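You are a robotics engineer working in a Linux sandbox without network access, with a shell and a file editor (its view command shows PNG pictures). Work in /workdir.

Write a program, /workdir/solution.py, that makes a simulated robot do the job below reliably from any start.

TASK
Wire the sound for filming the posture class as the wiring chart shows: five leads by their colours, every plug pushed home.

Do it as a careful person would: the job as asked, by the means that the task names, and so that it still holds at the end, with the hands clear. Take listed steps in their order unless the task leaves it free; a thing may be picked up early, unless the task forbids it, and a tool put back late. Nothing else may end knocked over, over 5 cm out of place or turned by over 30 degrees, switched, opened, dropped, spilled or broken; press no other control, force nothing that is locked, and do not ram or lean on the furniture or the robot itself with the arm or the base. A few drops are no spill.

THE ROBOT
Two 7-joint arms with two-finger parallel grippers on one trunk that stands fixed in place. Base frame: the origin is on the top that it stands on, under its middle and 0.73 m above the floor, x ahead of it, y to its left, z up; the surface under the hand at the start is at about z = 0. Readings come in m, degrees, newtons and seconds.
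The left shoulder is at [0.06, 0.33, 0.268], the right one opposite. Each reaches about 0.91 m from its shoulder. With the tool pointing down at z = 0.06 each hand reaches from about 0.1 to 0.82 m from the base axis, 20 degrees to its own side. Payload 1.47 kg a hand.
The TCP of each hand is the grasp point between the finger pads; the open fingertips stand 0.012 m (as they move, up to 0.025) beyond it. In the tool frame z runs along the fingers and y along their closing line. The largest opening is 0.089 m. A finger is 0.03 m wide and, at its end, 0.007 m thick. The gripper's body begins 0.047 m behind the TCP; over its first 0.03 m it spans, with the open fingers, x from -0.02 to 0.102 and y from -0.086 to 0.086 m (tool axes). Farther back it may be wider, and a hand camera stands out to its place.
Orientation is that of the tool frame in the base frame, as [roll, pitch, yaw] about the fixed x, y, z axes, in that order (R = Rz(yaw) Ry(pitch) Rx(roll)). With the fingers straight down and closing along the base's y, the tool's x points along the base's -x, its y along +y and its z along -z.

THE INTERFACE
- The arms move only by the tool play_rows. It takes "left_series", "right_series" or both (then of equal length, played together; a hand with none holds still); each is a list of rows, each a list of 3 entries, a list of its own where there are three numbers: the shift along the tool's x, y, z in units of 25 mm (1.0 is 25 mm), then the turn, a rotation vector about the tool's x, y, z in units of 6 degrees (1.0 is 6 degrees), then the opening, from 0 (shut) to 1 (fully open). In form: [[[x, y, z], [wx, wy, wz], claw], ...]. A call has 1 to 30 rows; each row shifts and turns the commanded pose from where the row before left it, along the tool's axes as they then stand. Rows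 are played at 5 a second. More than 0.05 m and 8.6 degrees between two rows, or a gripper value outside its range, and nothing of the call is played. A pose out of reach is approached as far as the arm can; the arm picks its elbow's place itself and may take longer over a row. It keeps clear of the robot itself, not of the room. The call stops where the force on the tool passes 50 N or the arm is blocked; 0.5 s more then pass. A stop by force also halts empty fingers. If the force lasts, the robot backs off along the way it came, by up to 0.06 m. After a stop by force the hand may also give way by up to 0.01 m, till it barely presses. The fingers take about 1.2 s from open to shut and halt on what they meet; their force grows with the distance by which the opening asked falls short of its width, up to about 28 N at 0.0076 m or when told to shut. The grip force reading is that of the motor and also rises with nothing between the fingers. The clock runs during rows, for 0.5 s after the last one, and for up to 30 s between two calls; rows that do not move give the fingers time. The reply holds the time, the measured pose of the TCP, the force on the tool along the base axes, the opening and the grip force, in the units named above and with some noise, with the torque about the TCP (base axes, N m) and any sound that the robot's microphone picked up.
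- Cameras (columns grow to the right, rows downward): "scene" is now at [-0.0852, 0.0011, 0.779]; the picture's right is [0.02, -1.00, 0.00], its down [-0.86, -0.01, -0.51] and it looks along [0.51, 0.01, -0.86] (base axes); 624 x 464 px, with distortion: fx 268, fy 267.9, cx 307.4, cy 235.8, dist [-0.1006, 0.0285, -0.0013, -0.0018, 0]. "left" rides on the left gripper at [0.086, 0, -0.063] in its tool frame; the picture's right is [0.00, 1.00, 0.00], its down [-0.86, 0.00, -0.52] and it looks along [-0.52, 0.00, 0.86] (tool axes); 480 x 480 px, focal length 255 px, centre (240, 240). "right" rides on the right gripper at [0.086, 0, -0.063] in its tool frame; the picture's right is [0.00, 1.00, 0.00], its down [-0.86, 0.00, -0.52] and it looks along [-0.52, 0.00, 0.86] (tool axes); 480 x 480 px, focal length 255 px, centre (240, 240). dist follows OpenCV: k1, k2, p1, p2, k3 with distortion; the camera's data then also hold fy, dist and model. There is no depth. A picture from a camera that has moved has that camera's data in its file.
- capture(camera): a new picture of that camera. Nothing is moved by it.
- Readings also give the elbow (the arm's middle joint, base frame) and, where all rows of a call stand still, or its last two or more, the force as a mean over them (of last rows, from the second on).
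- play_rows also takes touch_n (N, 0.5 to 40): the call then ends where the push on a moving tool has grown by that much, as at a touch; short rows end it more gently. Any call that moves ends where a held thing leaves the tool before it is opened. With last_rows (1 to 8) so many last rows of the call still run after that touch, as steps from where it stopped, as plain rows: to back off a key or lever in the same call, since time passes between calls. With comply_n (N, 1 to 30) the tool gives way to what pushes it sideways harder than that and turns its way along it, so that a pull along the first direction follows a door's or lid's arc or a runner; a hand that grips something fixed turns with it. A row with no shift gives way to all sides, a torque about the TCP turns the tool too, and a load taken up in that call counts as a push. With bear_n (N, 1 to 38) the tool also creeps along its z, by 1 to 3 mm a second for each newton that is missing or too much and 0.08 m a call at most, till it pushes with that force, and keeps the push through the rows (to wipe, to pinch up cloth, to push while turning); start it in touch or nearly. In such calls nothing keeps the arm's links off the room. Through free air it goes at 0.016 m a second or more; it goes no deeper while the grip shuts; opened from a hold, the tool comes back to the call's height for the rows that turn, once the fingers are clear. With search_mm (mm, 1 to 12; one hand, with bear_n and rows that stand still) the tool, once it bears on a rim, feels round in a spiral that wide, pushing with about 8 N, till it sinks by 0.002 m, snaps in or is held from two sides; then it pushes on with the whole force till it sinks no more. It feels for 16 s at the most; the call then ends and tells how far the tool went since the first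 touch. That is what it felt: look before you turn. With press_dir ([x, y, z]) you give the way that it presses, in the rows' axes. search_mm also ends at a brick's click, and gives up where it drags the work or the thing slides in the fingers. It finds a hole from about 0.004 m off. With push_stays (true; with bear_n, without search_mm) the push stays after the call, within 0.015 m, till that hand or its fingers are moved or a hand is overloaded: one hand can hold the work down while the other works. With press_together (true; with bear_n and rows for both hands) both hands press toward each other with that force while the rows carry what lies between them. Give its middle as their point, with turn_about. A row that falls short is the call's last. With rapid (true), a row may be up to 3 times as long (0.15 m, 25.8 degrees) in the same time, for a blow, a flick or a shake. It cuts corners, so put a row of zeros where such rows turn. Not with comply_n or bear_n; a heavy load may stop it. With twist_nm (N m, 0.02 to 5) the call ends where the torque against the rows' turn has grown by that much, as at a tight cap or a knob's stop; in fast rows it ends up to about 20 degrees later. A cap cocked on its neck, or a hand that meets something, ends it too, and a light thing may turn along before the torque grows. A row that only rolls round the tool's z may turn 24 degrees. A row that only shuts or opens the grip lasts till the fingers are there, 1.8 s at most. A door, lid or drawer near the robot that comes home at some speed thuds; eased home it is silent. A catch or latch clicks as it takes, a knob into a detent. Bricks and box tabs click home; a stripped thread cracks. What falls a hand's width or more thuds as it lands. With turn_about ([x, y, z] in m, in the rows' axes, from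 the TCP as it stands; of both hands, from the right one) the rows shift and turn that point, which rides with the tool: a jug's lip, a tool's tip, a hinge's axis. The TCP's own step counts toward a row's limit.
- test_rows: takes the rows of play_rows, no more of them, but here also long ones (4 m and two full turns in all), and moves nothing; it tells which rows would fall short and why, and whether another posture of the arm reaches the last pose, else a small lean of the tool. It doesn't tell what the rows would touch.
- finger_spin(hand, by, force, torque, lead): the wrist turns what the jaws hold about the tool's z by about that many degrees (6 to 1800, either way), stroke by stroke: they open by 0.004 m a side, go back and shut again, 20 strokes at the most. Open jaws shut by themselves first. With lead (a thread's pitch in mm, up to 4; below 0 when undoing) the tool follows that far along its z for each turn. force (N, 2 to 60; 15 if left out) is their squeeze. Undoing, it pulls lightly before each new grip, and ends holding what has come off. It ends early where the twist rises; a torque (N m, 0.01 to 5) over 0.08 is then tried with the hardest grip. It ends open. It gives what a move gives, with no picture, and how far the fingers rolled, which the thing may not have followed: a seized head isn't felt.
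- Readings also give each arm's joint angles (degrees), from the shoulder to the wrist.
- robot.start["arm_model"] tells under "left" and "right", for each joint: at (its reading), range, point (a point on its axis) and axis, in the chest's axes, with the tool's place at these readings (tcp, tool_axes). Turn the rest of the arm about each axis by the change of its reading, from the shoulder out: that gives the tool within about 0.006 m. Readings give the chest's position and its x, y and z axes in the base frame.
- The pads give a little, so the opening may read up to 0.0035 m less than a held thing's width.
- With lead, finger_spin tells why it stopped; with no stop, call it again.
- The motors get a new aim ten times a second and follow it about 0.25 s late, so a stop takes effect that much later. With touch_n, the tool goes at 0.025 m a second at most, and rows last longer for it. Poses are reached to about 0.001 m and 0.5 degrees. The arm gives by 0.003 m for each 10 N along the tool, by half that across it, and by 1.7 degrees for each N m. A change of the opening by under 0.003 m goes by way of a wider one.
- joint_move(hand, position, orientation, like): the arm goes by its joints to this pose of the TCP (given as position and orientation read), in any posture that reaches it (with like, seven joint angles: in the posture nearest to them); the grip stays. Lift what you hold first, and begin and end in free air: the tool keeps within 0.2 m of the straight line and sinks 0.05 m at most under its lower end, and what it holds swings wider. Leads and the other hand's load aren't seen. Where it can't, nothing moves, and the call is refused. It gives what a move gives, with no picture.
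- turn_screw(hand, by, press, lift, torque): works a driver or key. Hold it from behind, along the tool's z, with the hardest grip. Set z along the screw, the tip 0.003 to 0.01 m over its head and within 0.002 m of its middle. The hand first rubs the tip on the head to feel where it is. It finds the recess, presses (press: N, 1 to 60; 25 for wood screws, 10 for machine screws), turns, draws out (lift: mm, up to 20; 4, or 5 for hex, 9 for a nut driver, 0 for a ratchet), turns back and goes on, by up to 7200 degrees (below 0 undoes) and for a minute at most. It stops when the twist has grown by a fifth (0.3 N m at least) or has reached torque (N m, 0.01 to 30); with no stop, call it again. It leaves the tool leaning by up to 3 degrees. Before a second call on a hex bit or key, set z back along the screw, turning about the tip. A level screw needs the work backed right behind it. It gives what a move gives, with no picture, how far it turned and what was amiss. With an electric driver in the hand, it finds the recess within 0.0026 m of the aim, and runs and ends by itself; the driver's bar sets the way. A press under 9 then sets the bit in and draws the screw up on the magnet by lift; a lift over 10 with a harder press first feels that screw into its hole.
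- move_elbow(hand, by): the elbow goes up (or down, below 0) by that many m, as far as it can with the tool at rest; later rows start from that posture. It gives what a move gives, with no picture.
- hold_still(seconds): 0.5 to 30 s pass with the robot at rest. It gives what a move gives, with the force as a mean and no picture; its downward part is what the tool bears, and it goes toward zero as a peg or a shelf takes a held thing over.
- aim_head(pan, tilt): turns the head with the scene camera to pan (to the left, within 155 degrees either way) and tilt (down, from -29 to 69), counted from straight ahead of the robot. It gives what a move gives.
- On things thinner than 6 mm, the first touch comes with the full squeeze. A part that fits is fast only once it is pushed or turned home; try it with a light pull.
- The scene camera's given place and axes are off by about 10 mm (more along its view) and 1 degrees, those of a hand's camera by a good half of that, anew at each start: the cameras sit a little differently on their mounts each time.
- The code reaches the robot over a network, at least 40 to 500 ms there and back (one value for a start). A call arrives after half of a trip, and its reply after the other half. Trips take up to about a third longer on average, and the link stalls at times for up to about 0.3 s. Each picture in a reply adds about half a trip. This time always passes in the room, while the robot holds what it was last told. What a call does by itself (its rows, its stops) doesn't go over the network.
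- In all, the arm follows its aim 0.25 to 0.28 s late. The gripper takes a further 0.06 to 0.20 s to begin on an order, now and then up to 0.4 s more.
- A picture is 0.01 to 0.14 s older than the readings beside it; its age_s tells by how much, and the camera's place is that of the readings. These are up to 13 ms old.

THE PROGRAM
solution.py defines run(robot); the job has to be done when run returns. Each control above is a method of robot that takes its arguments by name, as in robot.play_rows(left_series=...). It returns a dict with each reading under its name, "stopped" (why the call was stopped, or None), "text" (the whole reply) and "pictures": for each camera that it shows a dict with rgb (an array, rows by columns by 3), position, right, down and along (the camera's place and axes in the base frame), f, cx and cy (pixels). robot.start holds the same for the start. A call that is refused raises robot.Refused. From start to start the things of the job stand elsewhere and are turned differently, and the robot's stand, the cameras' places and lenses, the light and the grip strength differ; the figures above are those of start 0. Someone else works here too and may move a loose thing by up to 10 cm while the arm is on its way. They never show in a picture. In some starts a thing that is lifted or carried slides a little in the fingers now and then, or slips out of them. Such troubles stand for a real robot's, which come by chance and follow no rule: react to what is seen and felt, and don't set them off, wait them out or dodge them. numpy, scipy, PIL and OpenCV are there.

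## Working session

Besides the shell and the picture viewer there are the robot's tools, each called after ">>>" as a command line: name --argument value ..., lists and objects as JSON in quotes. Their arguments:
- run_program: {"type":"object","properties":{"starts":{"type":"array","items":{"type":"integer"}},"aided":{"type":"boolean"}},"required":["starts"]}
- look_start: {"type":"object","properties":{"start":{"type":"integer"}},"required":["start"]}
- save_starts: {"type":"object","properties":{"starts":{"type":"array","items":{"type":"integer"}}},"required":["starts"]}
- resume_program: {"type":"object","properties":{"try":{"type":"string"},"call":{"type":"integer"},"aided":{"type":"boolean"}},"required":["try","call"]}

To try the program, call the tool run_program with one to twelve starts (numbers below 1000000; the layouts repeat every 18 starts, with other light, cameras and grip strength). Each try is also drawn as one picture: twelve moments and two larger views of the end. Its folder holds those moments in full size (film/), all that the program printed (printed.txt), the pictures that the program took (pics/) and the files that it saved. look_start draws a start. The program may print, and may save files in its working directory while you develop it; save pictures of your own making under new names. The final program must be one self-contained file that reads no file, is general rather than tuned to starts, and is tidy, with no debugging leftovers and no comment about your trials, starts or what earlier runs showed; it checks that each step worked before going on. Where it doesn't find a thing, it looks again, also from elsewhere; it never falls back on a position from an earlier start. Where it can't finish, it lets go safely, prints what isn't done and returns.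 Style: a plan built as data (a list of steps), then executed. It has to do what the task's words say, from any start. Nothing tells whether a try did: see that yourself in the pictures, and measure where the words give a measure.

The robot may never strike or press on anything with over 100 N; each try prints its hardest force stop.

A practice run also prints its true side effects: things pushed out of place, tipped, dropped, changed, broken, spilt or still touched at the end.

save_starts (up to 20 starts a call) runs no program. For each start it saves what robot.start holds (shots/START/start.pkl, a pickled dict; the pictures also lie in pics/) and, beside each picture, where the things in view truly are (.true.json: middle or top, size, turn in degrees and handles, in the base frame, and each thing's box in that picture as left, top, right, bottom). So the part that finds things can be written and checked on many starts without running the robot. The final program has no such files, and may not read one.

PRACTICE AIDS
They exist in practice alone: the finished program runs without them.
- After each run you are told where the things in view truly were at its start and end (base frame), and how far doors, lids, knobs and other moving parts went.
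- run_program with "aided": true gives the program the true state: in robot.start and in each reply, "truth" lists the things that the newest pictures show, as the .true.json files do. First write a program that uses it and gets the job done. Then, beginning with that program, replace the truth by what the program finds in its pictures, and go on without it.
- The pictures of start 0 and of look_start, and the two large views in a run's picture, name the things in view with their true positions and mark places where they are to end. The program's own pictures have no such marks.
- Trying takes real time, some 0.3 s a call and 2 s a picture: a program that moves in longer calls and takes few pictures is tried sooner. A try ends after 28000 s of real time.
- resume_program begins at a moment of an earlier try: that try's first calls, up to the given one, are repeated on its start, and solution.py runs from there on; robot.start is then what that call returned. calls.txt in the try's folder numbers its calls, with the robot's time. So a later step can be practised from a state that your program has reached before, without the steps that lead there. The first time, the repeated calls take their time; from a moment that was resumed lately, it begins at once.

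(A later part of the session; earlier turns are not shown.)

```bash
cd /workdir && cat src/p2.py src/p3.py src/dev.py src/res.py src/x_a.py build.py
```

```text
# ---------------------------------------------------------------- pictures

class View:
    """A hand camera's picture; its pose includes the arm's present estimate of the camera's mounting error."""

    def __init__(self, picture, arm):
        self.arm, self.rgb = arm, np.asarray(picture["rgb"])
        self.given_place = np.array(picture["position"], float)
        self.given_axes = np.stack([picture["right"], picture["down"], picture["along"]], axis=1).astype(float)
        self.focal, self.middle = picture["f"], np.array([picture["cx"], picture["cy"]])
        self.hand_pose, self.gap = arm.pose, arm.gap
        self.tints = {}

    def mounted(self, mount=None):
        mount = self.arm.mount if mount is None else mount
        return self.given_place + self.given_axes @ mount[:3], self.given_axes @ Rotation.from_rotvec(mount[3:]).as_matrix()

    @property
    def place(self):
        return self.mounted()[0]

    def project(self, points, mount=None):
        """Column and row of points, counted from the middle of the first pixel."""
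        place, axes = self.mounted(mount)
        local = (points - place) @ axes
        return self.focal * local[..., :2] / np.maximum(local[..., 2:], 1e-3) + self.middle - 0.5

    def ray(self, pixel):
        return unit(self.mounted()[1] @ np.r_[(pixel + 0.5 - self.middle) / self.focal, 1.0])

    def at_height(self, pixel, z):
        ray = self.ray(pixel)
        return self.place + ray * (z - self.place[2]) / ray[2]

    def sees(self, points, border=5):
        pixels = self.project(points)
        return np.all((pixels > border) & (pixels < np.array(self.rgb.shape[1::-1]) - 1 - border), axis=-1)

    def sample(self, image, points, outside=0.0):
        pixels = self.project(points).astype(np.float32)
        return cv2.remap(image, pixels[..., 0], pixels[..., 1], cv2.INTER_LINEAR,
                         borderMode=cv2.BORDER_CONSTANT, borderValue=outside)

    @property
    def grey(self):
        return self.rgb.astype(np.float32).mean(axis=2)

    def tint(self, lead):
        """How fully each pixel has the lead's colour, from 0 to 1."""
        if lead not in self.tints:
            rgb = cv2.GaussianBlur(self.rgb.astype(np.float32), (0, 0), 0.6) / self.arm.white.astype(np.float32)
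            chroma = rgb @ np.exp(1j * np.radians(np.array([0, 120, 240]) - lead.hue)).astype(np.complex64)
            pure = chroma.real - 3.5 * np.maximum(np.abs(chroma.imag) - 0.14 * chroma.real - 3, 0)
            self.tints[lead] = np.clip((pure / (rgb.max(axis=2) + 25) / lead.saturation - 0.15) / 0.7, 0, 1)
        return self.tints[lead]

    @cached_property
    def unhidden(self):
        """1 where no finger covers the picture, else 0."""
        (p, R), mask = self.hand_pose, np.ones(self.rgb.shape[:2], np.float32)
        for side in (-1, 1):
            for xs, ys, zs in (((-0.016, 0.016), (0, 0.009), (-0.02, 0.026)), ((-0.018, 0.018), (0.002, 0.042), (-0.06, -0.018))):
                corners = np.array([(x, side * (self.gap / 2 + y), z) for x, y, z in product(xs, ys, zs)])
                pixels = np.round(self.project(p + corners @ R.T)).astype(np.int32)
                cv2.fillConvexPoly(mask, cv2.convexHull(pixels), 0.0)
        return mask


def sheet(centre, ahead, left, half_length, half_width, step):
    """Points of a flat sheet: the rows run against the first direction, the columns against the second."""
    rows, columns = (step * np.arange(round(half / step), -round(half / step) - 1, -1) for half in (half_length, half_width))
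    return centre + rows[:, None, None] * ahead + columns[None, :, None] * left


def level_grid(centre, half_length, half_width, step, azimuth=0.0):
    return sheet(centre, heading(azimuth), heading(azimuth + 90), half_length, half_width, step)


def correlation(image, pattern, least_contrast):
    """Normalised correlation with a pattern of odd size, centred on each pixel; low where the image is flat."""
    pattern = (pattern - pattern.mean()) / pattern.std() / pattern.size
    size = pattern.shape[::-1]
    variance = cv2.blur(image * image, size) - cv2.blur(image, size) ** 2
    return cv2.filter2D(image, -1, pattern.astype(np.float32)) / np.sqrt(np.maximum(variance, least_contrast ** 2))


def peaks(score, least, apart):
    """Local maxima as (row, column, value), to a fraction of a pixel, best first."""
    tops = (score == cv2.dilate(score, np.ones((apart, apart), np.uint8))) & (score > least)
    found = []
    for i, j in np.argwhere(tops[1:-1, 1:-1]) + 1:
        offsets = [(a - c) / (2 * min(a - 2 * b + c, -1e-9)) for a, b, c in (score[i - 1:i + 2, j], score[i, j - 1:j + 2])]
        found.append((i + offsets[0], j + offsets[1], float(score[i, j])))
    return sorted(found, key=lambda peak: -peak[2])


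def grid_point(grid, row, column):
    return grid[0, 0] + (grid[1, 0] - grid[0, 0]) * row + (grid[0, 1] - grid[0, 0]) * column


def colour_cast(views):
    """The colour of the pale table in these pictures, relative to grey."""
    pixels = np.concatenate([view.rgb[:270:4, ::4].reshape(-1, 3) for view in views]).astype(float)
    brightness = pixels.mean(axis=1)
    pale = (brightness > np.median(brightness)) & (pixels.max(axis=1) < 250)
    return np.median(pixels[pale] / brightness[pale, None], axis=0) if pale.any() else np.ones(3)


# ---------------------------------------------------------------- sockets

def find_rings(view, centre, half_length, half_width, scales=(1.0,), least=0.84):
    """Pixels of the white socket rings that show about a level area, best first."""
    step = 0.0006
    grid = level_grid(centre, half_length + 0.014, half_width + 0.014, step)
    image = view.sample(view.grey, grid)
    score = np.zeros_like(image)
    for scale in scales:
        half = round(1.35 * RING_RADIUS * scale / step)
        r = np.hypot(*np.mgrid[-half:half + 1, -half:half + 1]) * step / scale
        for hole in HOLE_RADII:
            ring = np.clip((RING_RADIUS - r) / 0.0016 + 0.5, 0, 1) * np.clip((r - hole) / 0.0016 + 0.5, 0, 1)
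            score = np.maximum(score, correlation(image, ring, 12))
    spots = [grid_point(grid, row, column) for row, column, _ in peaks(score, least, 21)]
    return [view.project(spot) for spot in spots if view.sees(spot, 14)]


def nearest_point(places, rays):
    across = np.eye(3) - rays[:, :, None] * rays[:, None, :]
    return np.linalg.solve(across.sum(axis=0) + 1e-9 * np.eye(3), apply(across, places).sum(axis=0))


def group_sightings(sightings, tolerance, least_views):
    """Sorts (view, pixel) sightings into groups whose rays meet in one point on top of a device."""
    places = np.array([view.place for view, _ in sightings])
    rays = np.array([view.ray(pixel) for view, pixel in sightings])
    heights = np.arange(0.02, 0.1, tolerance / 3)
    trials = (places[:, None] + rays[:, None] * ((heights - places[:, 2:]) / rays[:, 2:])[..., None]).reshape(-1, 3)
    misses = norm(np.cross(trials[:, None] - places, rays))
    groups = []
    while True:
        best = np.maximum(1 - (misses / tolerance) ** 2, 0).sum(axis=1).argmax()
        members = {}
        for i in np.argsort(-misses[best]):
            if misses[best, i] < tolerance:
                members[sightings[i][0]] = i
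        chosen = list(members.values())
        if len(chosen) < least_views:
            return groups
        misses[:, chosen] = np.inf
        if norm(np.cross(rays[chosen][:, None], rays[chosen])).max() > 0.2:
            groups.append((nearest_point(places[chosen], rays[chosen]), [sightings[i] for i in chosen]))


def calibrate(arms, groups):
    """Fits both cameras' mounting errors and the rings' places to the sightings; gives the typical miss in pixels."""
    by_view = {}
    for k, (_, sightings) in enumerate(groups):
        for view, pixel in sightings:
            by_view.setdefault(view, []).append((k, *pixel))
    by_view = {view: np.array(rows) for view, rows in by_view.items()}

    def misses(x):
        mounts, points = dict(zip(arms, x[:12].reshape(2, 6))), x[12:].reshape(-1, 3)
        errors = [view.project(points[rows[:, 0].astype(int)], mounts[view.arm]) - rows[:, 1:] for view, rows in by_view.items()]
        return np.r_[np.concatenate(errors).ravel() / 0.25, x[:12] / np.tile([0.008] * 3 + [0.015] * 3, 2)]

    guess = np.concatenate([arm.mount for arm in arms] + [point for point, _ in groups])
    fit = least_squares(misses, guess, loss="soft_l1", x_scale=0.001, max_nfev=60)
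    for arm, mount in zip(arms, fit.x[:12].reshape(2, 6)):
        arm.mount = mount
    return np.median(np.abs(fit.fun[:-12])) * 0.25


def label_pattern(label, step):
    """The word as it is printed before its socket, white on black."""
    sheet = Image.new("L", (400, 80))
    ImageDraw.Draw(sheet).text((10, 10), label, fill=255, font=ImageFont.load_default(48), stroke_width=1)
    width, height = PANELS[label].lettering
    word = np.asarray(sheet.crop(sheet.getbbox()).resize((round(width / step), round(height / step)), Image.BOX), np.float32)
    rows, columns = (round(size / step) + 1 - have for size, have in zip((0.009, 0.036), word.shape))
    word = np.pad(word, ((rows // 2, rows - rows // 2), (columns // 2, columns - columns // 2)))
    return cv2.GaussianBlur(word, (0, 0), 0.0007 / step)


def read_label(place, views, labels):
    """For each label: how well it matches the print before the ring, and the device's turn at the best match."""
    step, turns = 0.0005, np.arange(-60, 61, 2.5)
    patterns, greys = [label_pattern(label, step) for label in labels], [view.grey for view in views]
    scores = []
    for turn in turns:
        grid = level_grid(place - heading(turn) * LABEL_AHEAD, 0.005, 0.019, step, turn)
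        strip = np.mean([view.sample(grey, grid) for view, grey in zip(views, greys)], axis=0)
        scores.append([cv2.matchTemplate(strip, pattern, cv2.TM_CCOEFF_NORMED).max() for pattern in patterns])
    return np.max(scores, axis=0), turns[np.argmax(scores, axis=0)]


def name_sockets(groups, least_merit):
    """Gives each label the ring whose print and height suit it, where there is one."""
    labels = list(PANELS)
    if not groups:
        return {}
    readings = [read_label(place, [view for view, _ in sightings], labels) for place, sightings in groups]
    tops = np.array([PANELS[label].top for label in labels])
    merit = np.array([match - np.minimum(np.abs(place[2] - tops) / 0.02, 1) for (match, _), (place, _) in zip(readings, groups)])
    merit = np.maximum(merit, least_merit)
    log('merits', merit.max(axis=0).round(2))  #DEV
    return {labels[j]: Socket(labels[j], groups[i][0], readings[i][1][j])
            for i, j in zip(*linear_sum_assignment(-merit)) if merit[i, j] > least_merit}


# ---------------------------------------------------------------- plugs

def match_plug(view, tint, lead, spot, normal, directions):
    """The plug near the spot, square to the normal and in one of the directions, that best suits the colour."""
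    r = lead.radius
    t, u = np.meshgrid(np.arange(0.012, -0.0461, -0.001), np.abs(np.arange(-0.016, 0.0161, 0.001)), indexing="ij")
    inside = [(t < -0.001) & (t > -BODY / 2) & (u < r - 0.001), (t < -BODY / 2) & (t > -BODY) & (u < r - 0.001),
              (t < -BODY - 0.003) & (u < 0.002)]
    outside = [(t > 0.003) & (u < r), (t < 0) & (t > -BODY) & (u > r + 0.003), (t < -BODY - 0.006) & (u > 0.0055) & (u < r + 0.004)]
    pattern = sum(sign * zone / zone.sum() for sign, zones in ((1, inside), (-1, outside)) for zone in zones) / 3
    best = -np.inf, None
    for direction in directions:
        grid = sheet(spot, direction, np.cross(normal, direction), 0.046, 0.026, 0.001)
        _, score, _, (j, i) = cv2.minMaxLoc(cv2.matchTemplate(view.sample(tint, grid), pattern.astype(np.float32), cv2.TM_CCORR))
        if score > best[0]:
            best = score, Plug(lead, grid[i + 12, j + 16], direction)
    return best


def lying_plugs(view, lead):
    """Plugs of the lead that seem to lie on the table in this picture, as (score, plug)."""
    tint, unhidden = view.tint(lead), view.unhidden
    table = level_grid(np.array([0.24, 0, lead.radius]), 0.36, 0.64, 0.002)
    steep = norm((table - view.place)[..., :2]) < 1.2 * view.place[2]
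    plump = cv2.GaussianBlur(view.sample(tint, table), (0, 0), lead.radius / 0.003) * steep
    found = []
    for row, column, _ in peaks(plump, 0.55, 9)[:30]:
        score, plug = match_plug(view, tint, lead, grid_point(table, row, column), UP, heading(np.arange(0, 360, 10.0)))
        if score > 0.6 and view.sample(unhidden, plug.at(np.linspace(-0.04, 0.008, 7))[None]).min() > 0.5:
            found.append((score, plug))
    return found


def outline_distance(view, pixels, plug, stretch, radius):
    """How far each pixel lies outside the picture of a stretch of the plug's axis, thickened to a cylinder."""
    ends = plug.at(np.array(stretch))
    across = unit(np.cross(plug.direction, ends[0] - view.place))
    circle = np.radians(np.arange(0, 360, 7.5))[:, None]
    rim = radius * (np.cos(circle) * across + np.sin(circle) * np.cross(plug.direction, across))
    outline = view.project(ends[:, None] + rim).reshape(-1, 2)
    (x0, y0), (x1, y1) = view.project(ends[0] + rim[0]), view.project(ends[1] + rim[0])
    (x2, y2), (x3, y3) = view.project(ends[0] - rim[0]), view.project(ends[1] - rim[0])
    sides = np.array([np.arctan2(x1 - x0, y0 - y1), np.arctan2(x3 - x2, y2 - y3)])
    angles = np.r_[sides, sides + np.pi, sides.mean() + circle[::2, 0]]
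    normals = np.stack([np.cos(angles), np.sin(angles)])
    return (pixels @ normals - (outline @ normals).max(axis=0)).max(axis=1)


def fit_plug(guess, views, leeway):
    """Fits the plug's outline to its colour in the pictures; gives the plug and how much of the colour is amiss.

    The leeway says how freely the fit may leave the guess: along, sideways, upwards, in yaw and in pitch.
    """
    lead, plug = guess.lead, guess
    side = unit(np.cross(UP, guess.direction))
    axes = np.stack([guess.direction, side, np.cross(guess.direction, side)], axis=1)

    def moved(x):
        return Plug(lead, guess.shoulder + axes @ x[:3], unit(axes @ np.r_[1, x[3:5]]))

    def patch(view, reach):
        corners = view.project(plug.at(np.array([-BODY - RELIEF, 0])))
        scale = view.focal / norm(plug.shoulder - view.place)
        border = 1.5 * scale * (lead.radius + reach)
        low, high = np.clip([corners.min(axis=0) - border, corners.max(axis=0) + border], 0, len(view.rgb) - 1).astype(int)
        pixels = np.mgrid[low[0]:high[0] + 1, low[1]:high[1] + 1].reshape(2, -1).T
        columns, rows = pixels.T
        others = sum(view.tint(other)[rows, columns] for other in LEADS if other != lead)
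        use = (view.unhidden[rows, columns] > 0) & (others < 0.25)
        use &= outline_distance(view, pixels, plug, (-BODY, 0), lead.radius) < scale * reach + 1
        if dot(view.place - plug.shoulder, plug.direction) > 0:
            use &= outline_distance(view, pixels, plug, (0, lead.pin), lead.radius / 3) > 1.5
        return view, pixels[use], view.tint(lead)[rows, columns][use]

    def misses(x, softness):
        trial, errors = moved(x), []
        for (view, pixels, tint), swell in zip(patches, x[5:]):
            outside = np.minimum(outline_distance(view, pixels, trial, (-BODY, 0), lead.radius),
                                 outline_distance(view, pixels, trial, (-BODY - RELIEF, -BODY), lead.radius * 0.55))
            errors.append(0.5 - 0.5 * np.tanh((outside - swell * 1000) / softness) - tint)
        return np.concatenate(errors + [x[:5] / leeway, x[5:] * 2000])

    x = np.zeros(5 + len(views))
    for reach, softness in ((0.006, 2.5), (0.003, 1.2)):
        patches = [patch(view, reach) for view in views]
        if min(len(pixels) for _, pixels, _ in patches) < 60:
            return guess, 1.0
        fit = least_squares(misses, x, args=(softness,), x_scale=[0.001] * 3 + [0.05] * 2 + [0.001] * len(views), max_nfev=12)
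        x, plug = fit.x, moved(fit.x)
    return plug, float(np.mean(fit.fun ** 2))


def held_plug(view, guess):
    """The plug between the pads, from its outline in the holding hand's picture; None if it does not show there.

    The picture tells its place along its axis and across the pads, but not how deep it sits between them.
    """
    lead, side, step = guess.lead, view.hand_pose[1][:, 1], 0.0002
    along, across = np.arange(-0.044, 0.044, step), np.arange(-0.013, 0.013, step)
    bulge = np.sqrt(np.maximum(lead.radius ** 2 - across ** 2, 0))[:, None] * np.cross(side, guess.direction)
    flat = guess.at(along)[:, None] + across[:, None] * side
    shades = np.sqrt(view.rgb.astype(np.float32))

    def rise(profile, reach):
        return ndimage.convolve1d(profile, np.r_[np.ones(reach), 0, -np.ones(reach)] / reach, axis=0)

    face = (flat + bulge)[:, np.abs(across) < 0.8 * lead.radius]
    fading = -rise(np.quantile(view.sample(view.tint(lead), face), 0.5, axis=1), 20) * (np.abs(along) < 0.014)
    if fading.max() < 0.25:
        return None
    sharp = np.median(norm(rise(view.sample(shades, face), 4)), axis=1)
    shoulder = along[np.argmax(sharp * np.exp(-((along - along[fading.argmax()] + 0.0005) / 0.003) ** 2))]
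    edges = np.sqrt(norm(ndimage.gaussian_filter(view.sample(shades, flat), (8, 1.5, 0), order=(0, 1, 0))))
    ahead = np.r_[np.arange(-0.026, -0.001, 0.001), np.arange(0.002, lead.pin - 0.003, 0.001)]
    half = np.where(ahead < 0, lead.radius, lead.pin_radius)
    offset, slope = (grid.reshape(-1, 1) for grid in np.meshgrid(np.arange(-0.0025, 0.0026, 0.0001), np.arange(-0.08, 0.081, 0.01)))
    scores = -3 * slope[:, 0] ** 2
    for sign in (-1, 1):
        places = np.broadcast_arrays((shoulder + ahead - along[0]) / step, (offset + slope * ahead + sign * half - across[0]) / step)
        scores = scores + ndimage.map_coordinates(edges, places, order=1).mean(axis=1)
    best = scores.argmax()
    return Plug(lead, guess.at(shoulder) + side * offset[best], unit(guess.direction + side * slope[best]))


def colouring(views, points, leads, plug=None):
    """For each picture: how surely the points have the colour of these leads, the plug aside; NaN where they are hidden."""
    layers = np.full((len(views), *points.shape[:-1]), np.nan, np.float32)
    for layer, view in zip(layers, views):
        colour = sum(view.sample(view.tint(lead), points) for lead in leads)
        if plug is not None:
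            pixels = view.project(points).reshape(-1, 2)
            own = np.minimum(outline_distance(view, pixels, plug, (-BODY, 0), plug.lead.radius + 0.002),
                             outline_distance(view, pixels, plug, (-BODY - RELIEF, -BODY), 0.0055))
            colour = colour - (own < 0.5).reshape(colour.shape) * view.sample(view.tint(plug.lead), points)
        np.copyto(layer, np.clip(2.5 * colour - 0.5, 0, 1), where=view.sample(view.unhidden, points) > 0.5)
    return layers


def covered(views, points, leads, plug=None):
    """How surely a cable runs through the points, going by two in three of the pictures that show them."""
    layers = colouring(views, points, leads, plug)
    shown = np.isfinite(layers).sum(axis=0)
    if not views:
        return shown
    return np.where(shown > len(views) // 4, np.take_along_axis(np.sort(layers, axis=0), shown[None] // 3, axis=0)[0], 0.0)


def overhung(views, points, leads):
    """The share of the pictures in which a cable lies on the points or hangs before them."""
    layers = colouring(views, points, leads)
    return np.nansum(layers, axis=0) / np.maximum(np.isfinite(layers).sum(axis=0), 1)


def follow_cable(views, lead, point, direction, length):
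    """Follows a cable by its colour from a point where it runs in that direction; gives points 1 cm apart.

    Two pictures do not tell its height, so with no more than that it is taken to run level.
    """
    spread, course = np.arange(-0.8, 0.81, 0.05), []
    aside, rise = (grid.reshape(-1, 1) for grid in np.meshgrid(spread, spread if len(views) > 2 else [0.0]))
    while len(course) < length / 0.01:
        left = heading(azimuth_of(direction) + 90)
        fan = unit(direction + aside * left + rise * np.cross(direction, left))
        support = covered(views, point + fan[:, None] * np.linspace(0.003, 0.021, 10)[:, None], [lead]).mean(axis=1)
        if support.max() < 0.35 or point[2] + 0.01 * direction[2] < -0.005:
            break
        best = fan[np.argmax(support * (fan @ direction))]
        direction = unit((support ** 6 * (fan @ best > 0.95)) @ fan)
        point = np.maximum(point + direction * 0.01, [-np.inf, -np.inf, CABLE_RADIUS])
        course.append(point)
    return course


def cable_behind(views, plug, length):
    return follow_cable(views, plug.lead, np.r_[plug.at(-BODY - RELIEF)[:2], CABLE_RADIUS], -plug.direction, length)


def overlaid(views, lead):
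    """How much each other lead lies on top of this one: its colour where the lead's own has a short gap."""
    totals = dict.fromkeys(LEADS, 0.0)
    table = level_grid(np.array([0.24, 0, 0.004]), 0.2, 0.46, 0.001)
    for view in views:
        own = (view.sample(view.tint(lead), table) > 0.3).astype(np.uint8)
        gaps = cv2.morphologyEx(own, cv2.MORPH_CLOSE, np.ones((3, 31), np.uint8)) - own
        gaps = gaps * view.sample(view.unhidden, table)
        for other in LEADS:
            totals[other] += (view.sample(view.tint(other), table) * gaps).sum() * (other != lead) / len(views)
    return totals


import re  #DEV
LOG=open('log.txt','w')  #DEV
def log(*a): print(re.sub(' +',' ',' '.join(str(x) for x in a)).replace('\n',''),file=LOG,flush=True)  #DEV
def truth(cell,plug):  #DEV
    T=[t for t in cell.reading.get('truth',[]) if t['name']==plug.lead.colour+' plug']  #DEV
    c=plug.at((plug.lead.pin-0.038)/2)  #DEV
    if T: t=min(T,key=lambda t:norm(np.array(t['centre'])-c)); return 'TRUE '+str(((t['centre']-c)*1000).round(1))+' tilt '+str(t['tilt'])  #DEV
def brief(arm):  #DEV
    r=arm.cell.reading  #DEV
    return f"F={r[arm.name+'_force']} gap={arm.gap} "+' '.join(re.findall(r'heard: [a-z, ]+',r['text']))+' '+re.sub(r'stopped in row \d+ \(\w+ hand\): ','',r['stopped'] or '')[:14]  #DEV
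Grasp.__repr__=lambda g:f'G({g.back*1000:.0f},{g.skew},{g.lean},{g.roll})'+(f"C z{g.level*1000:.0f}" if g.on_cable else "")  #DEV
SEEN={}  #DEV
def watch(cell,control,reply):  #DEV
    for t in reply.get('truth',[]):  #DEV
        if 'plug' in t['name'] or 'roller' in t['name'] or 'lead' in t['name'] or 'centre' not in t: continue  #DEV
        a=SEEN.setdefault(t['name'],[t,t]); c=np.array(t['centre'])  #DEV
        if norm(c-a[1]['centre'])>0.008 or abs(wrap(t.get('yaw',0)-a[1].get('yaw',0)))>6:  #DEV
            log('MOVED',t['name'],'t',cell.reading['time'],'total',((c-a[0]['centre'])*1000).round(),wrap(t.get('yaw',0)-a[0].get('yaw',0))); a[1]=t  #DEV
    if 'thud' in reply['text']: log('THUD',cell.reading['time'])  #DEV

_watch=watch  #DEV
def watch(cell,control,reply):  #DEV
    _watch(cell,control,reply)  #DEV
    if reply.get('stopped') and not re.search(r'as was asked',reply['stopped']): log('STOP',cell.reading['time'],control,reply['stopped'][:200])  #DEV
import pickle,sys,os
class Proxy:
    def __init__(s,robot,start): s.__dict__.update(robot=robot,start=start)
    def __getattr__(s,k): return getattr(s.robot,k)
def resumed(robot,run,s,plugged=()):
    st=pickle.load(open(f'/workdir/shots/{s%18}/start.pkl','rb')); r=robot.hold_still(seconds=.5)
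    cell=Cell(Proxy(robot,{**st,**r})); now=r['time']; f=f'/workdir/runs/{run:03d}_start{s}/state.pkl'
    if os.path.exists(f):
        S=pickle.load(open(f,'rb')); K,A=S[max(t for t in S if t<=now+.1)]
        cell.sockets={k:Socket(k,p,t,{l.colour:l for l in LEADS}.get(c),h,fa) for k,(p,t,c,h,fa) in K.items()}
    else:
        K,A=pickle.load(open(f'/workdir/v/cell{run}_{s}.pkl','rb')); cell.sockets={k:Socket(k,*x) for k,x in K.items()}; t=0
        for l in open(f'/workdir/runs/{run:03d}_start{s}/log.txt'):
            if l.startswith('=='): t=float(l.split()[-1]); lead=[x for x in LEADS if x.colour==l.split()[1]][0]
            if t>now: break
            if l.startswith('DONE'): x=re.match(r'DONE (.*) (True|False)',l); cell.sockets[x[1]].lead=lead; cell.sockets[x[1]].home=x[2]=='True'
    for a,(mo,w) in zip(cell.arms.values(),A):
        a.mount,a.white=mo,w
        if r[a.name+'_gripper_force']>10: a.opening=0.0
    return cell
def things(cell,*names): return [(t['name'],t['centre'],t.get('yaw'),t.get('tilt')) for t in cell.reading.get('truth',[]) if any(n in t['name'] for n in names)]
def run(robot):
    cell=resumed(robot,32,34); H,P=cell.arms['right'],cell.arms['left']; socket=cell.sockets['CAM IN']
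    def show(s): print(s,brief(P),brief(H),things(cell,'green','video'))
    grip=(socket.place*[1,1,0]+[-.008,0,.031],leaning(socket.turn+180,-10))
    P.slide(shifted(P.pose,[0,-.09,-.01]),touch_n=3); P.let_go(.03); P.rise(.2); P.set_gap(FULL_GAP)
    H.slide(shifted(H.pose,[-.03,-.01,.06]),step=.01,touch_n=10)
    H.slide(held_aloft(H,grip,75),step=.01,touch_n=10); show('tilted')
    for place,e in (((.3,-.03,.14),-10),((.34,-.03,.12),-12)):
        d=H.pose[0]+[.02,.03,0]-place; az=azimuth_of(d); ti=np.degrees(np.arctan2(np.hypot(*d[:2]),-d[2]))
        try:
            pose=camera_pose(place,az,ti+e); q,c=P.options(pose,.005); P.travel(q[np.argsort(c+norm(q-P.joints)/100)][:30:4]); show('look')
            P.slide(shifted(P.pose,unit(d)*.04),touch_n=2); P.look(); P.slide(pose)
        except Setback as x: print(x)
import sys,glob
parts=sorted(glob.glob('/workdir/src/p[0-9].py'))
s=''.join(open(p).read() for p in parts)
if 'final' in sys.argv: s=''.join(l for l in s.splitlines(True) if '#DEV' not in l)
else: s+='\n\n'+open('/workdir/src/dev.py').read()
for a in sys.argv[1:]:
    if a.endswith('.py'): s+='\n'+open(a).read()
open('/workdir/solution.py','w').write(s); compile(s,'s','exec'); print(s.count('\n'),'lines')
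```

```bash
cd /workdir && cat src/p1.py
```

```text
"""Wires the sound for the posture class: five leads, each plug pushed home in its socket.

Each plug is taken from the table with a leaning hand, turned upright, lined up over its socket by
that hand's camera, felt into the hole with light taps and pushed until it snaps home.
Lengths are in metres and angles in degrees; a pose is a pair (position, rotation matrix).
"""
from contextlib import suppress
from dataclasses import dataclass, field, replace
from functools import cached_property, partial
from itertools import combinations, islice, permutations, product

import cv2
import numpy as np
from PIL import Image, ImageDraw, ImageFont
from scipy import ndimage
from scipy.optimize import least_squares, linear_sum_assignment
from scipy.spatial.transform import Rotation

UP = np.array([0.0, 0.0, 1.0])
STILL = (np.zeros(3), np.zeros(3))
HANDS = ("left", "right")
FULL_GAP = 0.089
FINGER_END = 0.025
FINGER_HALF = 0.015
FINGER_THICK = 0.007
CAMERA_AT = np.array([0.086, 0.0, -0.063])
CAMERA_SLANT = 31.2
CARRY_HEIGHT = 0.165

BODY = 0.028
RELIEF = 0.010
CABLE_RADIUS = 0.0025
RING_RADIUS = 0.0083
HOLE_RADII = (0.0022, 0.0036)
LABEL_AHEAD = 0.0162


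@dataclass(frozen=True)
class Lead:
    """A lead's colour and length, and the size of the plugs at its ends."""
    colour: str
    hue: float
    saturation: float
    length: float
    radius: float
    pin: float
    pin_radius: float


@dataclass(frozen=True)
class Panel:
    """What surrounds a socket: its height, its lettering's size, and blocks (from, to, half width, top) behind it."""
    top: float
    lettering: tuple
    blocks: tuple


RED = Lead("red", 3, 0.52, 0.61, 0.0075, 0.030, 0.0032)
YELLOW = Lead("yellow", 51, 0.56, 0.49, 0.006, 0.014, 0.0018)
GREEN = Lead("green", 124, 0.34, 0.45, 0.006, 0.014, 0.0018)
BLUE = Lead("blue", 222, 0.44, 0.45, 0.006, 0.014, 0.0018)
PURPLE = Lead("purple", 267, 0.35, 0.54, 0.0075, 0.030, 0.0032)
LEADS = (RED, YELLOW, GREEN, BLUE, PURPLE)

MIXER_BLOCKS = ((-0.025, 0.086, 0.024, 0.049), (0.03, 0.086, 0.024, 0.06))
PANELS = {
    "MIC OUT": Panel(0.0427, (0.031, 0.0056), ((-0.025, 0.086, 0.035, 0.043), (0.025, 0.086, 0.025, 0.186))),
    "CLIP OUT": Panel(0.0388, (0.031, 0.005), ((-0.025, 0.076, 0.035, 0.039), (0.055, 0.076, 0.035, 0.116))),
    "MUSIC OUT": Panel(0.0327, (0.031, 0.0042), ((-0.025, 0.076, 0.031, 0.033), (0.04, 0.076, 0.031, 0.11))),
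    "CAM IN": Panel(0.031, (0.029, 0.0058), ((-0.025, 0.086, 0.034, 0.031), (0.022, 0.086, 0.042, 0.115))),
    "SPKR IN": Panel(0.071, (0.031, 0.0056), ((-0.026, 0.076, 0.036, 0.071), (0.035, 0.076, 0.02, 0.082))),
    "CLIP": Panel(0.0489, (0.019, 0.0058), MIXER_BLOCKS),
    "MIC": Panel(0.0489, (0.015, 0.0058), MIXER_BLOCKS),
    "MUSIC": Panel(0.0489, (0.0265, 0.0058), MIXER_BLOCKS),
    "SPKR": Panel(0.0489, (0.0225, 0.0058), MIXER_BLOCKS),
    "CAM": Panel(0.0489, (0.0185, 0.0058), MIXER_BLOCKS),
}


@dataclass
class Socket:
    """A socket, the plug that stands in it, and what has been tried for it so far."""
    label: str
    place: np.ndarray
    turn: float
    lead: Lead = None
    home: bool = False
    proud: float = 0.0
    plug_places: list = field(default_factory=list)
    earlier_moves: list = field(default_factory=list)
    failed_approaches: list = field(default_factory=list)

    @property
    def on_mixer(self):
        return PANELS[self.label].blocks is MIXER_BLOCKS

    def device_boxes(self):
        return [(*(self.place + heading(self.turn) * (near + far) / 2)[:2], self.turn, (far - near) / 2, half_width, top)
                for near, far, half_width, top in PANELS[self.label].blocks]


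@dataclass
class Plug:
    """The shoulder is the middle of the body's front face; the direction is that of the pin."""
    lead: Lead
    shoulder: np.ndarray
    direction: np.ndarray

    def at(self, along):
        return self.shoulder + np.multiply.outer(along, self.direction)

    def carried(self, before, after):
        """The plug, had it gone with a hand from one pose to another."""
        R = after[1] @ before[1].T
        return Plug(self.lead, after[0] + R @ (self.shoulder - before[0]), R @ self.direction)


@dataclass
class Hold:
    """What a hand has taken: the plug as it lay, the grasp, the fingers' gap, and the plug in the tool's axes."""
    plug: Plug
    grasp: object
    gap: float
    held: Plug


class Setback(Exception):
    """A step did not work out; the message says what was seen or felt."""


class Refusal(Setback):
    """The robot would not carry out a call."""


# ---------------------------------------------------------------- geometry

def norm(v):
    return np.linalg.norm(v, axis=-1)


def unit(v):
    return v / norm(v)[..., None]


def dot(a, b):
    return np.sum(a * b, axis=-1)


def apply(R, v):
    return (R @ np.asarray(v, float)[..., None])[..., 0]


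def inverse(R):
    return np.swapaxes(R, -1, -2)


def wrap(degrees):
    return (degrees + 180) % 360 - 180


def heading(azimuth):
    a = np.radians(azimuth)
    return np.stack([np.cos(a), np.sin(a), 0 * a], axis=-1)


def azimuth_of(v):
    return np.degrees(np.arctan2(v[..., 1], v[..., 0]))


def axis_rotation(axis, radians):
    a = np.asarray(radians, float)[..., None, None]
    K = np.cross(np.eye(3), np.asarray(axis, float)[..., None, :])
    return np.eye(3) + np.sin(a) * K + (1 - np.cos(a)) * (K @ K)


def angle_about(axis, a, b):
    """The turn about the axis that brings a towards b, in radians."""
    return np.arctan2(dot(axis, np.cross(a, b)), dot(a, b) - dot(a, axis) * dot(b, axis))


def angles_for_dot(axis, a, b, value):
    """Both turns of a about the axis after which its product with b has that value."""
    fixed = dot(a, axis) * dot(b, axis)
    c, s = dot(a, b) - fixed, dot(b, np.cross(axis, a))
    with np.errstate(invalid="ignore", divide="ignore"):
        spread = np.arccos((value - fixed) / np.hypot(c, s))
    return np.stack([np.arctan2(s, c) + spread, np.arctan2(s, c) - spread])


def leaning(azimuth, lean):
    """A hand with its camera on the azimuth's side, the fingers leaning that way from straight down."""
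    d, a = heading(azimuth), np.radians(lean)
    x, z = d * np.cos(a) + UP * np.sin(a), d * np.sin(a) - UP * np.cos(a)
    return np.stack([x, np.cross(z, x), z], axis=1)


def shifted(pose, by):
    return pose[0] + by, pose[1]


def turn_between(R, other):
    return np.degrees(Rotation.from_matrix(inverse(R) @ other).magnitude())


def box_distance(points, boxes):
    """Distance of each point to the nearest upright box (x, y, azimuth, half length, half width, top)."""
    boxes = np.asarray(boxes, float)
    dx, dy = points[..., None, 0] - boxes[:, 0], points[..., None, 1] - boxes[:, 1]
    c, s = np.cos(np.radians(boxes[:, 2])), np.sin(np.radians(boxes[:, 2]))
    u = np.maximum(np.abs(dx * c + dy * s) - boxes[:, 3], 0)
    v = np.maximum(np.abs(dy * c - dx * s) - boxes[:, 4], 0)
    w = np.maximum(points[..., None, 2] - boxes[:, 5], 0)
    return np.sqrt((u * u + v * v + w * w).min(axis=-1))


# ---------------------------------------------------------------- the arms

def hand_balls(gap):
    """Balls (x, y, z, radius) in the tool frame that cover the gripper, its camera and the wrist."""
    balls = [(0.094, 0, -0.082, 0.022), (0.058, 0, -0.11, 0.016), (-0.04, 0, -0.105, 0.028),
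             (0, 0, -0.068, 0.023), (0, 0, -0.165, 0.047), (0, 0, -0.205, 0.055), (0, 0, -0.247, 0.06)]
    for side in (-1, 1):
        pad = side * gap / 2
        balls += [(x, pad + side * 0.0035, 0.0215, 0.004) for x in (-0.0115, 0, 0.0115)]
        balls += [(x, pad + side * 0.006, z, 0.008) for x in (-0.008, 0.008) for z in (0.008, -0.008)]
        balls += [(x, pad + side * y, z, 0.009) for x in (-0.007, 0.007) for y, z in ((0.012, -0.022), (0.026, -0.037))]
        balls += [(0, pad + side * 0.029, -0.056, 0.014)]
        balls += [(0, side * 0.029, z, r) for z, r in ((-0.068, 0.024), (-0.095, 0.029), (-0.125, 0.034))]
    return np.array(balls, float)


class Linkage:
    """Forward and inverse kinematics of one arm, from the model that the robot gives."""

    LINK_RADII = np.array([0.065, 0.065, 0.065, 0.08, 0.065, 0.06, 0.055, 0.05, 0.055])

    def __init__(self, model, chest):
        self.at = np.array(model["at"])
        self.low, self.high = np.array(model["range"]).T
        self.points = np.array(model["point"]) + chest
        self.axes = unit(np.array(model["axis"]))
        self.tcp = np.array(model["tcp"]) + chest
        self.tool = np.array(model["tool_axes"]).T
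        self.shoulder = self.points[0]

    def frames(self, q):
        turns = np.radians(q - self.at)
        R, p, frames = np.eye(3), np.zeros(3), []
        for j, (axis, point) in enumerate(zip(self.axes, self.points)):
            step = axis_rotation(axis, turns[..., j])
            p, R = p + apply(R, point - apply(step, point)), R @ step
            frames.append((p, R))
        return frames

    def pose(self, q):
        p, R = self.frames(q)[6]
        return p + apply(R, self.tcp), R @ self.tool

    def balls(self, q, gap):
        """Centres and radii of balls over the links (first) and the hand, for postures q."""
        frames = self.frames(q)
        upper, elbow, wrist = (frames[j][0] + apply(frames[j][1], self.points[j]) for j in (2, 3, 4))
        forearm = apply(frames[4][1], self.axes[4])
        forearm = forearm * np.sign(dot(forearm, elbow - wrist))[..., None]
        links = [self.shoulder + (upper - self.shoulder) * part for part in (0.35, 0.7, 1.0)] + [elbow]
        links += [wrist + forearm * back for back in (0.3, 0.22, 0.15, 0.075, 0.0)]
        hand = hand_balls(gap)
        p, R = frames[6]
        on_hand = p[..., None, :] + (self.tcp + hand[:, :3] @ self.tool.T) @ inverse(R)
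        return np.concatenate([np.stack(links, axis=-2), on_hand], axis=-2), np.r_[self.LINK_RADII, hand[:, 3]]

    def base_balls(self, q):
        """Centres and radii of balls over the column and the shoulder, which bulges to one side."""
        (_, swivel), _, (p, R) = self.frames(q)[:3]
        bulge = self.shoulder - np.sign(self.shoulder[1]) * 0.06 * apply(swivel, self.axes[1])
        upper = unit(p + apply(R, self.points[2]) - self.shoulder)
        column = [self.shoulder * [1, 1, part] + 0 * bulge for part in (0.15, 0.45, 0.75, 1.0)]
        return np.stack(column + [bulge, bulge + 0.1 * upper], axis=-2), np.array([0.07, 0.075, 0.08, 0.08, 0.08, 0.07])

    def postures(self, pose):
        """The postures that reach the pose, solved in closed form for each angle of the last joint."""
        a, elbow, wrist = self.axes, self.points[3], self.points[4]
        t7 = np.radians(np.arange(self.low[6], self.high[6], 3.0) - self.at[6])
        whole = pose[1] @ self.tool.T
        G = whole @ axis_rotation(a[6], -t7)
        reach = pose[0] + whole @ (self.points[6] - self.tcp) + apply(G, wrist - self.points[6]) - self.shoulder
        fore, upper = wrist - elbow, self.shoulder - elbow
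        t4 = angles_for_dot(a[3], fore, upper, (fore @ fore + upper @ upper - dot(reach, reach)) / 2)
        R4 = axis_rotation(a[3], t4)
        aim = axis_rotation(unit(unit(apply(R4, fore) - upper) + unit(reach)), np.pi)
        swivel = angles_for_dot(unit(reach), apply(aim @ R4, a[4]), apply(G, a[5]), 0.0)
        R3 = axis_rotation(unit(reach), swivel) @ aim
        rest = inverse(R3 @ R4) @ G
        t5 = angle_about(a[4], a[5], apply(rest, a[5]))
        t6 = -angle_about(a[5], a[4], apply(inverse(rest), a[4]))
        t2 = angles_for_dot(a[1], a[2], a[0], dot(apply(R3, a[2]), a[0]))
        R2 = axis_rotation(a[1], t2)
        t1 = angle_about(a[0], apply(R2, a[2]), apply(R3, a[2]))
        t3 = angle_about(a[2], a[1], apply(inverse(axis_rotation(a[0], t1) @ R2) @ R3, a[1]))
        q = np.degrees(np.stack(np.broadcast_arrays(t1, t2, t3, t4, t5, t6, t7), axis=-1)).reshape(-1, 7)
        middle = (self.low + self.high) / 2
        q = wrap(q + self.at - middle) + middle
        usable = np.all((q > self.low + 6) & (q < self.high - 6), axis=1)
        return q[usable & (q[:, 5] > 10) & (np.abs(q[:, [0, 2, 4]]).max(axis=1) < 140)]

    def strain(self, q):
        """How awkward a posture is: twisted, or near the end of a joint."""
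        margin = np.minimum(q - self.low, self.high - q)
        twist = (q[..., 2] / 60) ** 2 + (q[..., 4] / 80) ** 2 + (q[..., 1] / 90) ** 2
        return twist + 6 * np.exp(-margin / 12).sum(axis=-1) + 6 * np.exp(-np.abs(q[..., 5]) / 15)


class Arm:
    """One arm with its gripper and camera; long moves are planned by joints, short ones are straight."""

    TRUNK = [(-0.02, 0, 0, 0.03, 0.03, 0.9), (0.0, 0, 0, 0.09, 0.03, 0.13), (0.02, 0, 0, 0.05, 0.05, 0.07)]
    PARKED = np.array([-65.0, -20, 0, 125, 0, 76, 0])

    def __init__(self, cell, name):
        start = cell.robot.start
        self.cell, self.name, self.side = cell, name, 1 if name == "left" else -1
        self.linkage = Linkage(start["arm_model"][name], UP * start["chest position"][2])
        self.opening = min(self.gap, FULL_GAP)
        self.mount, self.white = np.zeros(6), np.ones(3)
        self.holding = None

    def reading(self, what):
        return np.array(self.cell.reading[f"{self.name}_{what}"])

    @property
    def pose(self):
        return self.reading("position"), Rotation.from_euler("xyz", self.reading("orientation"), degrees=True).as_matrix()

    @property
    def joints(self):
        return self.reading("joint angles")

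    @property
    def gap(self):
        return float(self.reading("finger_gap"))

    @property
    def other(self):
        return self.cell.arms[HANDS[self.side > 0]]

    def clearance(self, q, gap=None, other_at=None):
        """For postures q: the room left to the things on the table, and to the robot itself."""
        centres, radii = self.linkage.balls(q, self.gap if gap is None else gap)
        links = len(Linkage.LINK_RADII)
        spare = np.where(np.arange(len(radii)) < links, 0.03, 0.0)
        things = box_distance(centres, self.cell.obstacles()) - radii - spare
        big = radii > 0.02
        things[..., big] = np.minimum(things, centres[..., 2] - radii - spare)[..., big]
        trunk = box_distance(centres, self.TRUNK) - radii
        base, base_radii = self.linkage.base_balls(q)
        own = norm(centres[..., links - 2:, None, :] - base[..., None, :, :]) - radii[links - 2:, None] - base_radii - 0.012
        other_at = self.other.joints if other_at is None else other_at
        theirs, their_radii = (np.concatenate(parts) for parts in zip(self.other.linkage.balls(other_at, self.other.gap),
                                                                      self.other.linkage.base_balls(other_at)))
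        mine, coarse = radii > 0.0075, their_radii > 0.0085
        apart = norm(centres[..., mine, None, :] - theirs[coarse]) - radii[mine, None] - their_radii[coarse] - 0.025
        return things.min(axis=-1), np.minimum.reduce([trunk.min(axis=-1), own.min(axis=(-1, -2)), apart.min(axis=(-1, -2))])

    def options(self, pose, margin=0.02, **setting):
        """The clear postures at a pose, with their costs."""
        q = self.linkage.postures(pose)
        if not len(q):
            return q, np.zeros(0)
        q = q[np.argsort(self.linkage.strain(q))][:120][::1 + (len(q) > 60)]
        things, robot = self.clearance(q, **setting)
        clear = (things > margin) & (robot > 0.005)
        return q[clear], (self.linkage.strain(q) + 3 * np.exp(-np.maximum(robot, 0) / 0.025))[clear]

    def line_is_clear(self, a, b, held=None, **setting):
        """Whether a straight line of the joints is free; with a plug in the hand it must also be easy on the lead."""
        q = a + (b - a) * np.linspace(0, 1, int(np.abs(b - a).max() / 3) + 3)[:, None]
        p, _ = self.linkage.pose(q)
        if p[:, 2].min() < min(p[0, 2], p[-1, 2], 0.2) - 0.045 or self.cell.among_leads(p[1:-1], p[[0, -1], 0].max()).any():
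            return False
        if held is not None and not self.carries_gently(q, held):
            return False
        return all(room.min() > min(enough, room[0] - 0.002, room[-1] - 0.002)
                   for room, enough in zip(self.clearance(q, **setting), (0.02, 0.003)))

    def carries_gently(self, q, held):
        """Whether the plug keeps near its direct way and within its lead's reach, without twirling or hitting things."""
        p, R = self.linkage.pose(q)
        grip, tip = p + apply(R, held.at(-BODY)), p + apply(R, held.at(held.lead.pin))
        chord = grip[0] + (grip[-1] - grip[0]) * np.linspace(0, 1, 15)[:, None]
        twirl = turn_between(R[:-1], R[1:]).sum()
        room = np.minimum(box_distance(tip, self.cell.obstacles()), tip[:, 2])
        spans = [norm(grip - anchor) for anchor in self.cell.anchors(held.lead)]
        return (norm(grip[:, None] - chord).min(axis=1).max() < 0.09 and twirl < 200
                and room.min() > min(0.03, room[0] - 0.004, room[-1] - 0.004)
                and all(span.max() < max(span[0], span[-1], 0.26) + 0.015 for span in spans))

    def joint_move(self, q):
        p, R = self.linkage.pose(q)
        reply = self.cell.call("joint_move", hand=self.name, position=p.tolist(), like=q.tolist(),
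                               orientation=Rotation.from_matrix(R).as_euler("xyz", degrees=True).tolist())
        if reply["stopped"]:
            raise Setback(f"the {self.name} arm was stopped on its way: {reply['stopped']}")
        if self.holding and norm(self.reading("force")) > 4.5:
            raise Setback(f"the {self.holding.plug.lead.colour} lead is caught on something")

    def swing(self, q):
        """Goes to a posture in a straight line of the joints, in stretches short enough to stay on it."""
        count = int(np.max(np.abs(q - self.joints) / ([65] * 6 + [150]))) + 1
        for goal in np.linspace(self.joints, q, count + 1)[1:]:
            try:
                self.joint_move(goal)
            except Refusal:
                for nearer in np.linspace(self.joints, goal, 4)[1:]:
                    self.joint_move(nearer)
                log("split helped")  #DEV

    def ways(self, goals):
        """Clear ways from the present posture to any of the goals: first the direct ones, then detours."""
        held = self.holding and self.holding.held
        for i, goal in enumerate(goals):
            if self.line_is_clear(self.joints, goal, held):
                yield i, [goal]
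        chance = np.random.default_rng(0)
        for spread, (i, goal) in product((12, 25, 45, 30), enumerate(goals[:3])):
            now = self.joints
            vias = now + (goal - now) * chance.uniform(0.1, 0.9, (150, 1)) + chance.normal(0, spread, (150, 7))
            vias = np.clip(vias, self.linkage.low + 10, self.linkage.high - 10)
            (things, robot), places = self.clearance(vias), self.linkage.pose(vias)[0]
            usable = (things > 0.04) & (robot > 0.015) & (vias[:, 5] > 15) & (places[:, 2] > 0.1) & ~self.cell.among_leads(places)
            if held:
                start, end = (self.linkage.pose(q)[0] for q in (now, goal))
                usable &= norm(places - start) + norm(places - end) < norm(end - start) + 0.1
            vias = vias[usable]
            vias = vias[np.argsort(norm(vias - now) + norm(vias - goal))][:24]
            firsts, lasts = [], []
            for via in vias:
                first, last = self.line_is_clear(now, via, held), self.line_is_clear(via, goal, held)
                firsts, lasts = firsts + [via] * first, lasts + [via] * last
                if first and last and self.line_is_clear(self.joints, via, held):
                    yield i, [via, goal]
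            for first, last in product(firsts[:5], lasts[:5]):
                if not held and self.line_is_clear(first, last) and self.line_is_clear(self.joints, first):
                    yield i, [first, last, goal]

    def travel(self, goals):
        """Goes through free air to one of these postures, the earlier ones preferred; gives its number."""
        for i, way in islice(self.ways(goals), 8):
            try:
                for q in way:
                    self.swing(q)
                return i
            except Refusal:
                continue
        raise Setback(f"the {self.name} arm has no clear way")

    def go(self, pose):
        q, costs = self.options(pose)
        self.travel(q[np.argsort(costs + norm(q - self.joints) / 150)][:30:4])

    def routes(self, stops, **setting):
        """Smooth chains of postures through stops of (pose, margin), with their costs: one for each last posture."""
        chains, total = np.zeros((1, 0, 7)), np.zeros(1)
        for pose, margin in stops:
            q, costs = self.options(pose, margin, **setting)
            step = q[:, None] - chains[:, -1] if chains.size else np.zeros((len(q), 1, 7))
            sums = total + np.where(np.abs(step).max(axis=-1, initial=0) < 40, dot(step, step) / 60 ** 2, np.inf)
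            reached = np.isfinite(sums).any(axis=1)
            if not reached.any():
                return np.zeros((0, len(stops), 7)), np.zeros(0)
            chains = np.concatenate([chains[sums.argmin(axis=1)], q[:, None]], axis=1)[reached]
            total = (sums.min(axis=1) + costs / len(stops))[reached]
        return chains, total

    def play(self, rows, **limits):
        """Plays rows of (shift, turn) in the tool's axes; tells whether something stopped them."""
        series = [[(np.asarray(shift) / 0.025).tolist(), (np.asarray(turn) / 6).tolist(), self.opening / FULL_GAP]
                  for shift, turn in rows]
        return bool(self.cell.call("play_rows", **{f"{self.name}_series": series}, **limits)["stopped"])

    def slide(self, pose, step=0.02, rest=0, **limits):
        """Moves straight to a pose nearby and rests there for some rows; tells whether something stopped the hand."""
        p, R = self.pose
        turn = Rotation.from_matrix(R.T @ pose[1]).as_rotvec(degrees=True)
        count = int(np.clip(np.ceil(max(norm(pose[0] - p) / step, norm(turn) / 5)), 1, 30 - rest))
        along = [R @ Rotation.from_rotvec(turn * i / count, degrees=True).as_matrix() for i in range(count)]
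        return self.play([(Ri.T @ (pose[0] - p) / count, turn / count) for Ri in along] + [STILL] * rest, **limits)

    def set_gap(self, gap):
        if gap != self.opening:
            self.opening = gap
            self.play([STILL])

    def check_hold(self):
        if self.holding and self.gap < 0.75 * self.holding.gap:
            raise Setback(f"the {self.holding.plug.lead.colour} plug has slipped from the pads")

    def let_go(self, gap):
        self.holding = None
        self.set_gap(gap)

    def look(self):
        return View(self.cell.call("capture", camera=self.name)["pictures"][self.name], self)

    def rise(self, height):
        p, R = self.pose
        if p[2] < height - 0.005:
            self.slide((p + UP * (height - p[2]), R))

    def park(self):
        """Takes the arm up and out to its own side, away from the other's work."""
        if np.abs(self.joints[:6] - self.PARKED[:6]).max() > 8:
            self.travel([np.r_[self.PARKED[:6], np.clip(self.joints[6], -160, 160)]])


def camera_pose(place, azimuth, tilt):
    """The hand's pose with its camera at that place, looking towards the azimuth, tilted from straight down."""
    R = leaning(azimuth + 180, CAMERA_SLANT - tilt)
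    return np.asarray(place, float) - R @ CAMERA_AT, R
```

```bash
cd /workdir && sed -n 296,312p src/p4.py && python3 build.py && cat sb.py
```

```text
    def relocate(self, socket, place, turn):
        """Notes a socket's new place; the other sockets of the mixer go with it."""
        R, old, by = axis_rotation(UP, np.radians(turn - socket.turn)), socket.place, turn - socket.turn
        for other in self.sockets.values():
            if other is socket or other.on_mixer and socket.on_mixer:
                other.place, other.turn = place + R @ (other.place - old), other.turn + by

    def track(self, socket):
        """Checks a socket's place in the last pictures; if no ring of its device is where it was, surveys afresh."""
        neighbours = [other for other in self.sockets.values() if other.on_mixer and socket.on_mixer and not other.lead]
        for ring in [socket] + neighbours:
            places = [view.at_height(pixel, ring.place[2]) for view, pixel in self.ring_sightings(ring, self.views)]
            if places and norm(np.mean(places, axis=0) - ring.place) < (0.008 if ring is socket else 0.003):
                return self.relocate(ring, np.mean(places, axis=0), ring.turn)
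        self.survey({socket.label})

1871 lines
import sys,glob,re
for d in sorted(glob.glob('runs/%03d_*'%int(sys.argv[1])),key=lambda d:int(d.split('start')[1])):
    t=0; out=[]
    for l in open(d+'/log.txt'):
        if l.startswith('=='): t=l.split()[-1]
        if l.startswith('SETBACK') or 'EMPTY' in l or (l.startswith('DONE') and 'False' in l): out.append(f'  {float(t):.0f} '+re.sub(r'SETBACK |plug the |lead into |the ','',l.strip())[:95])
    print(d[5:],'refused',open(d+'/log.txt').read().count('refused joint'),'lays',open(d+'/log.txt').read().count('\nlay ')); print('\n'.join(out)) if out else 0
```

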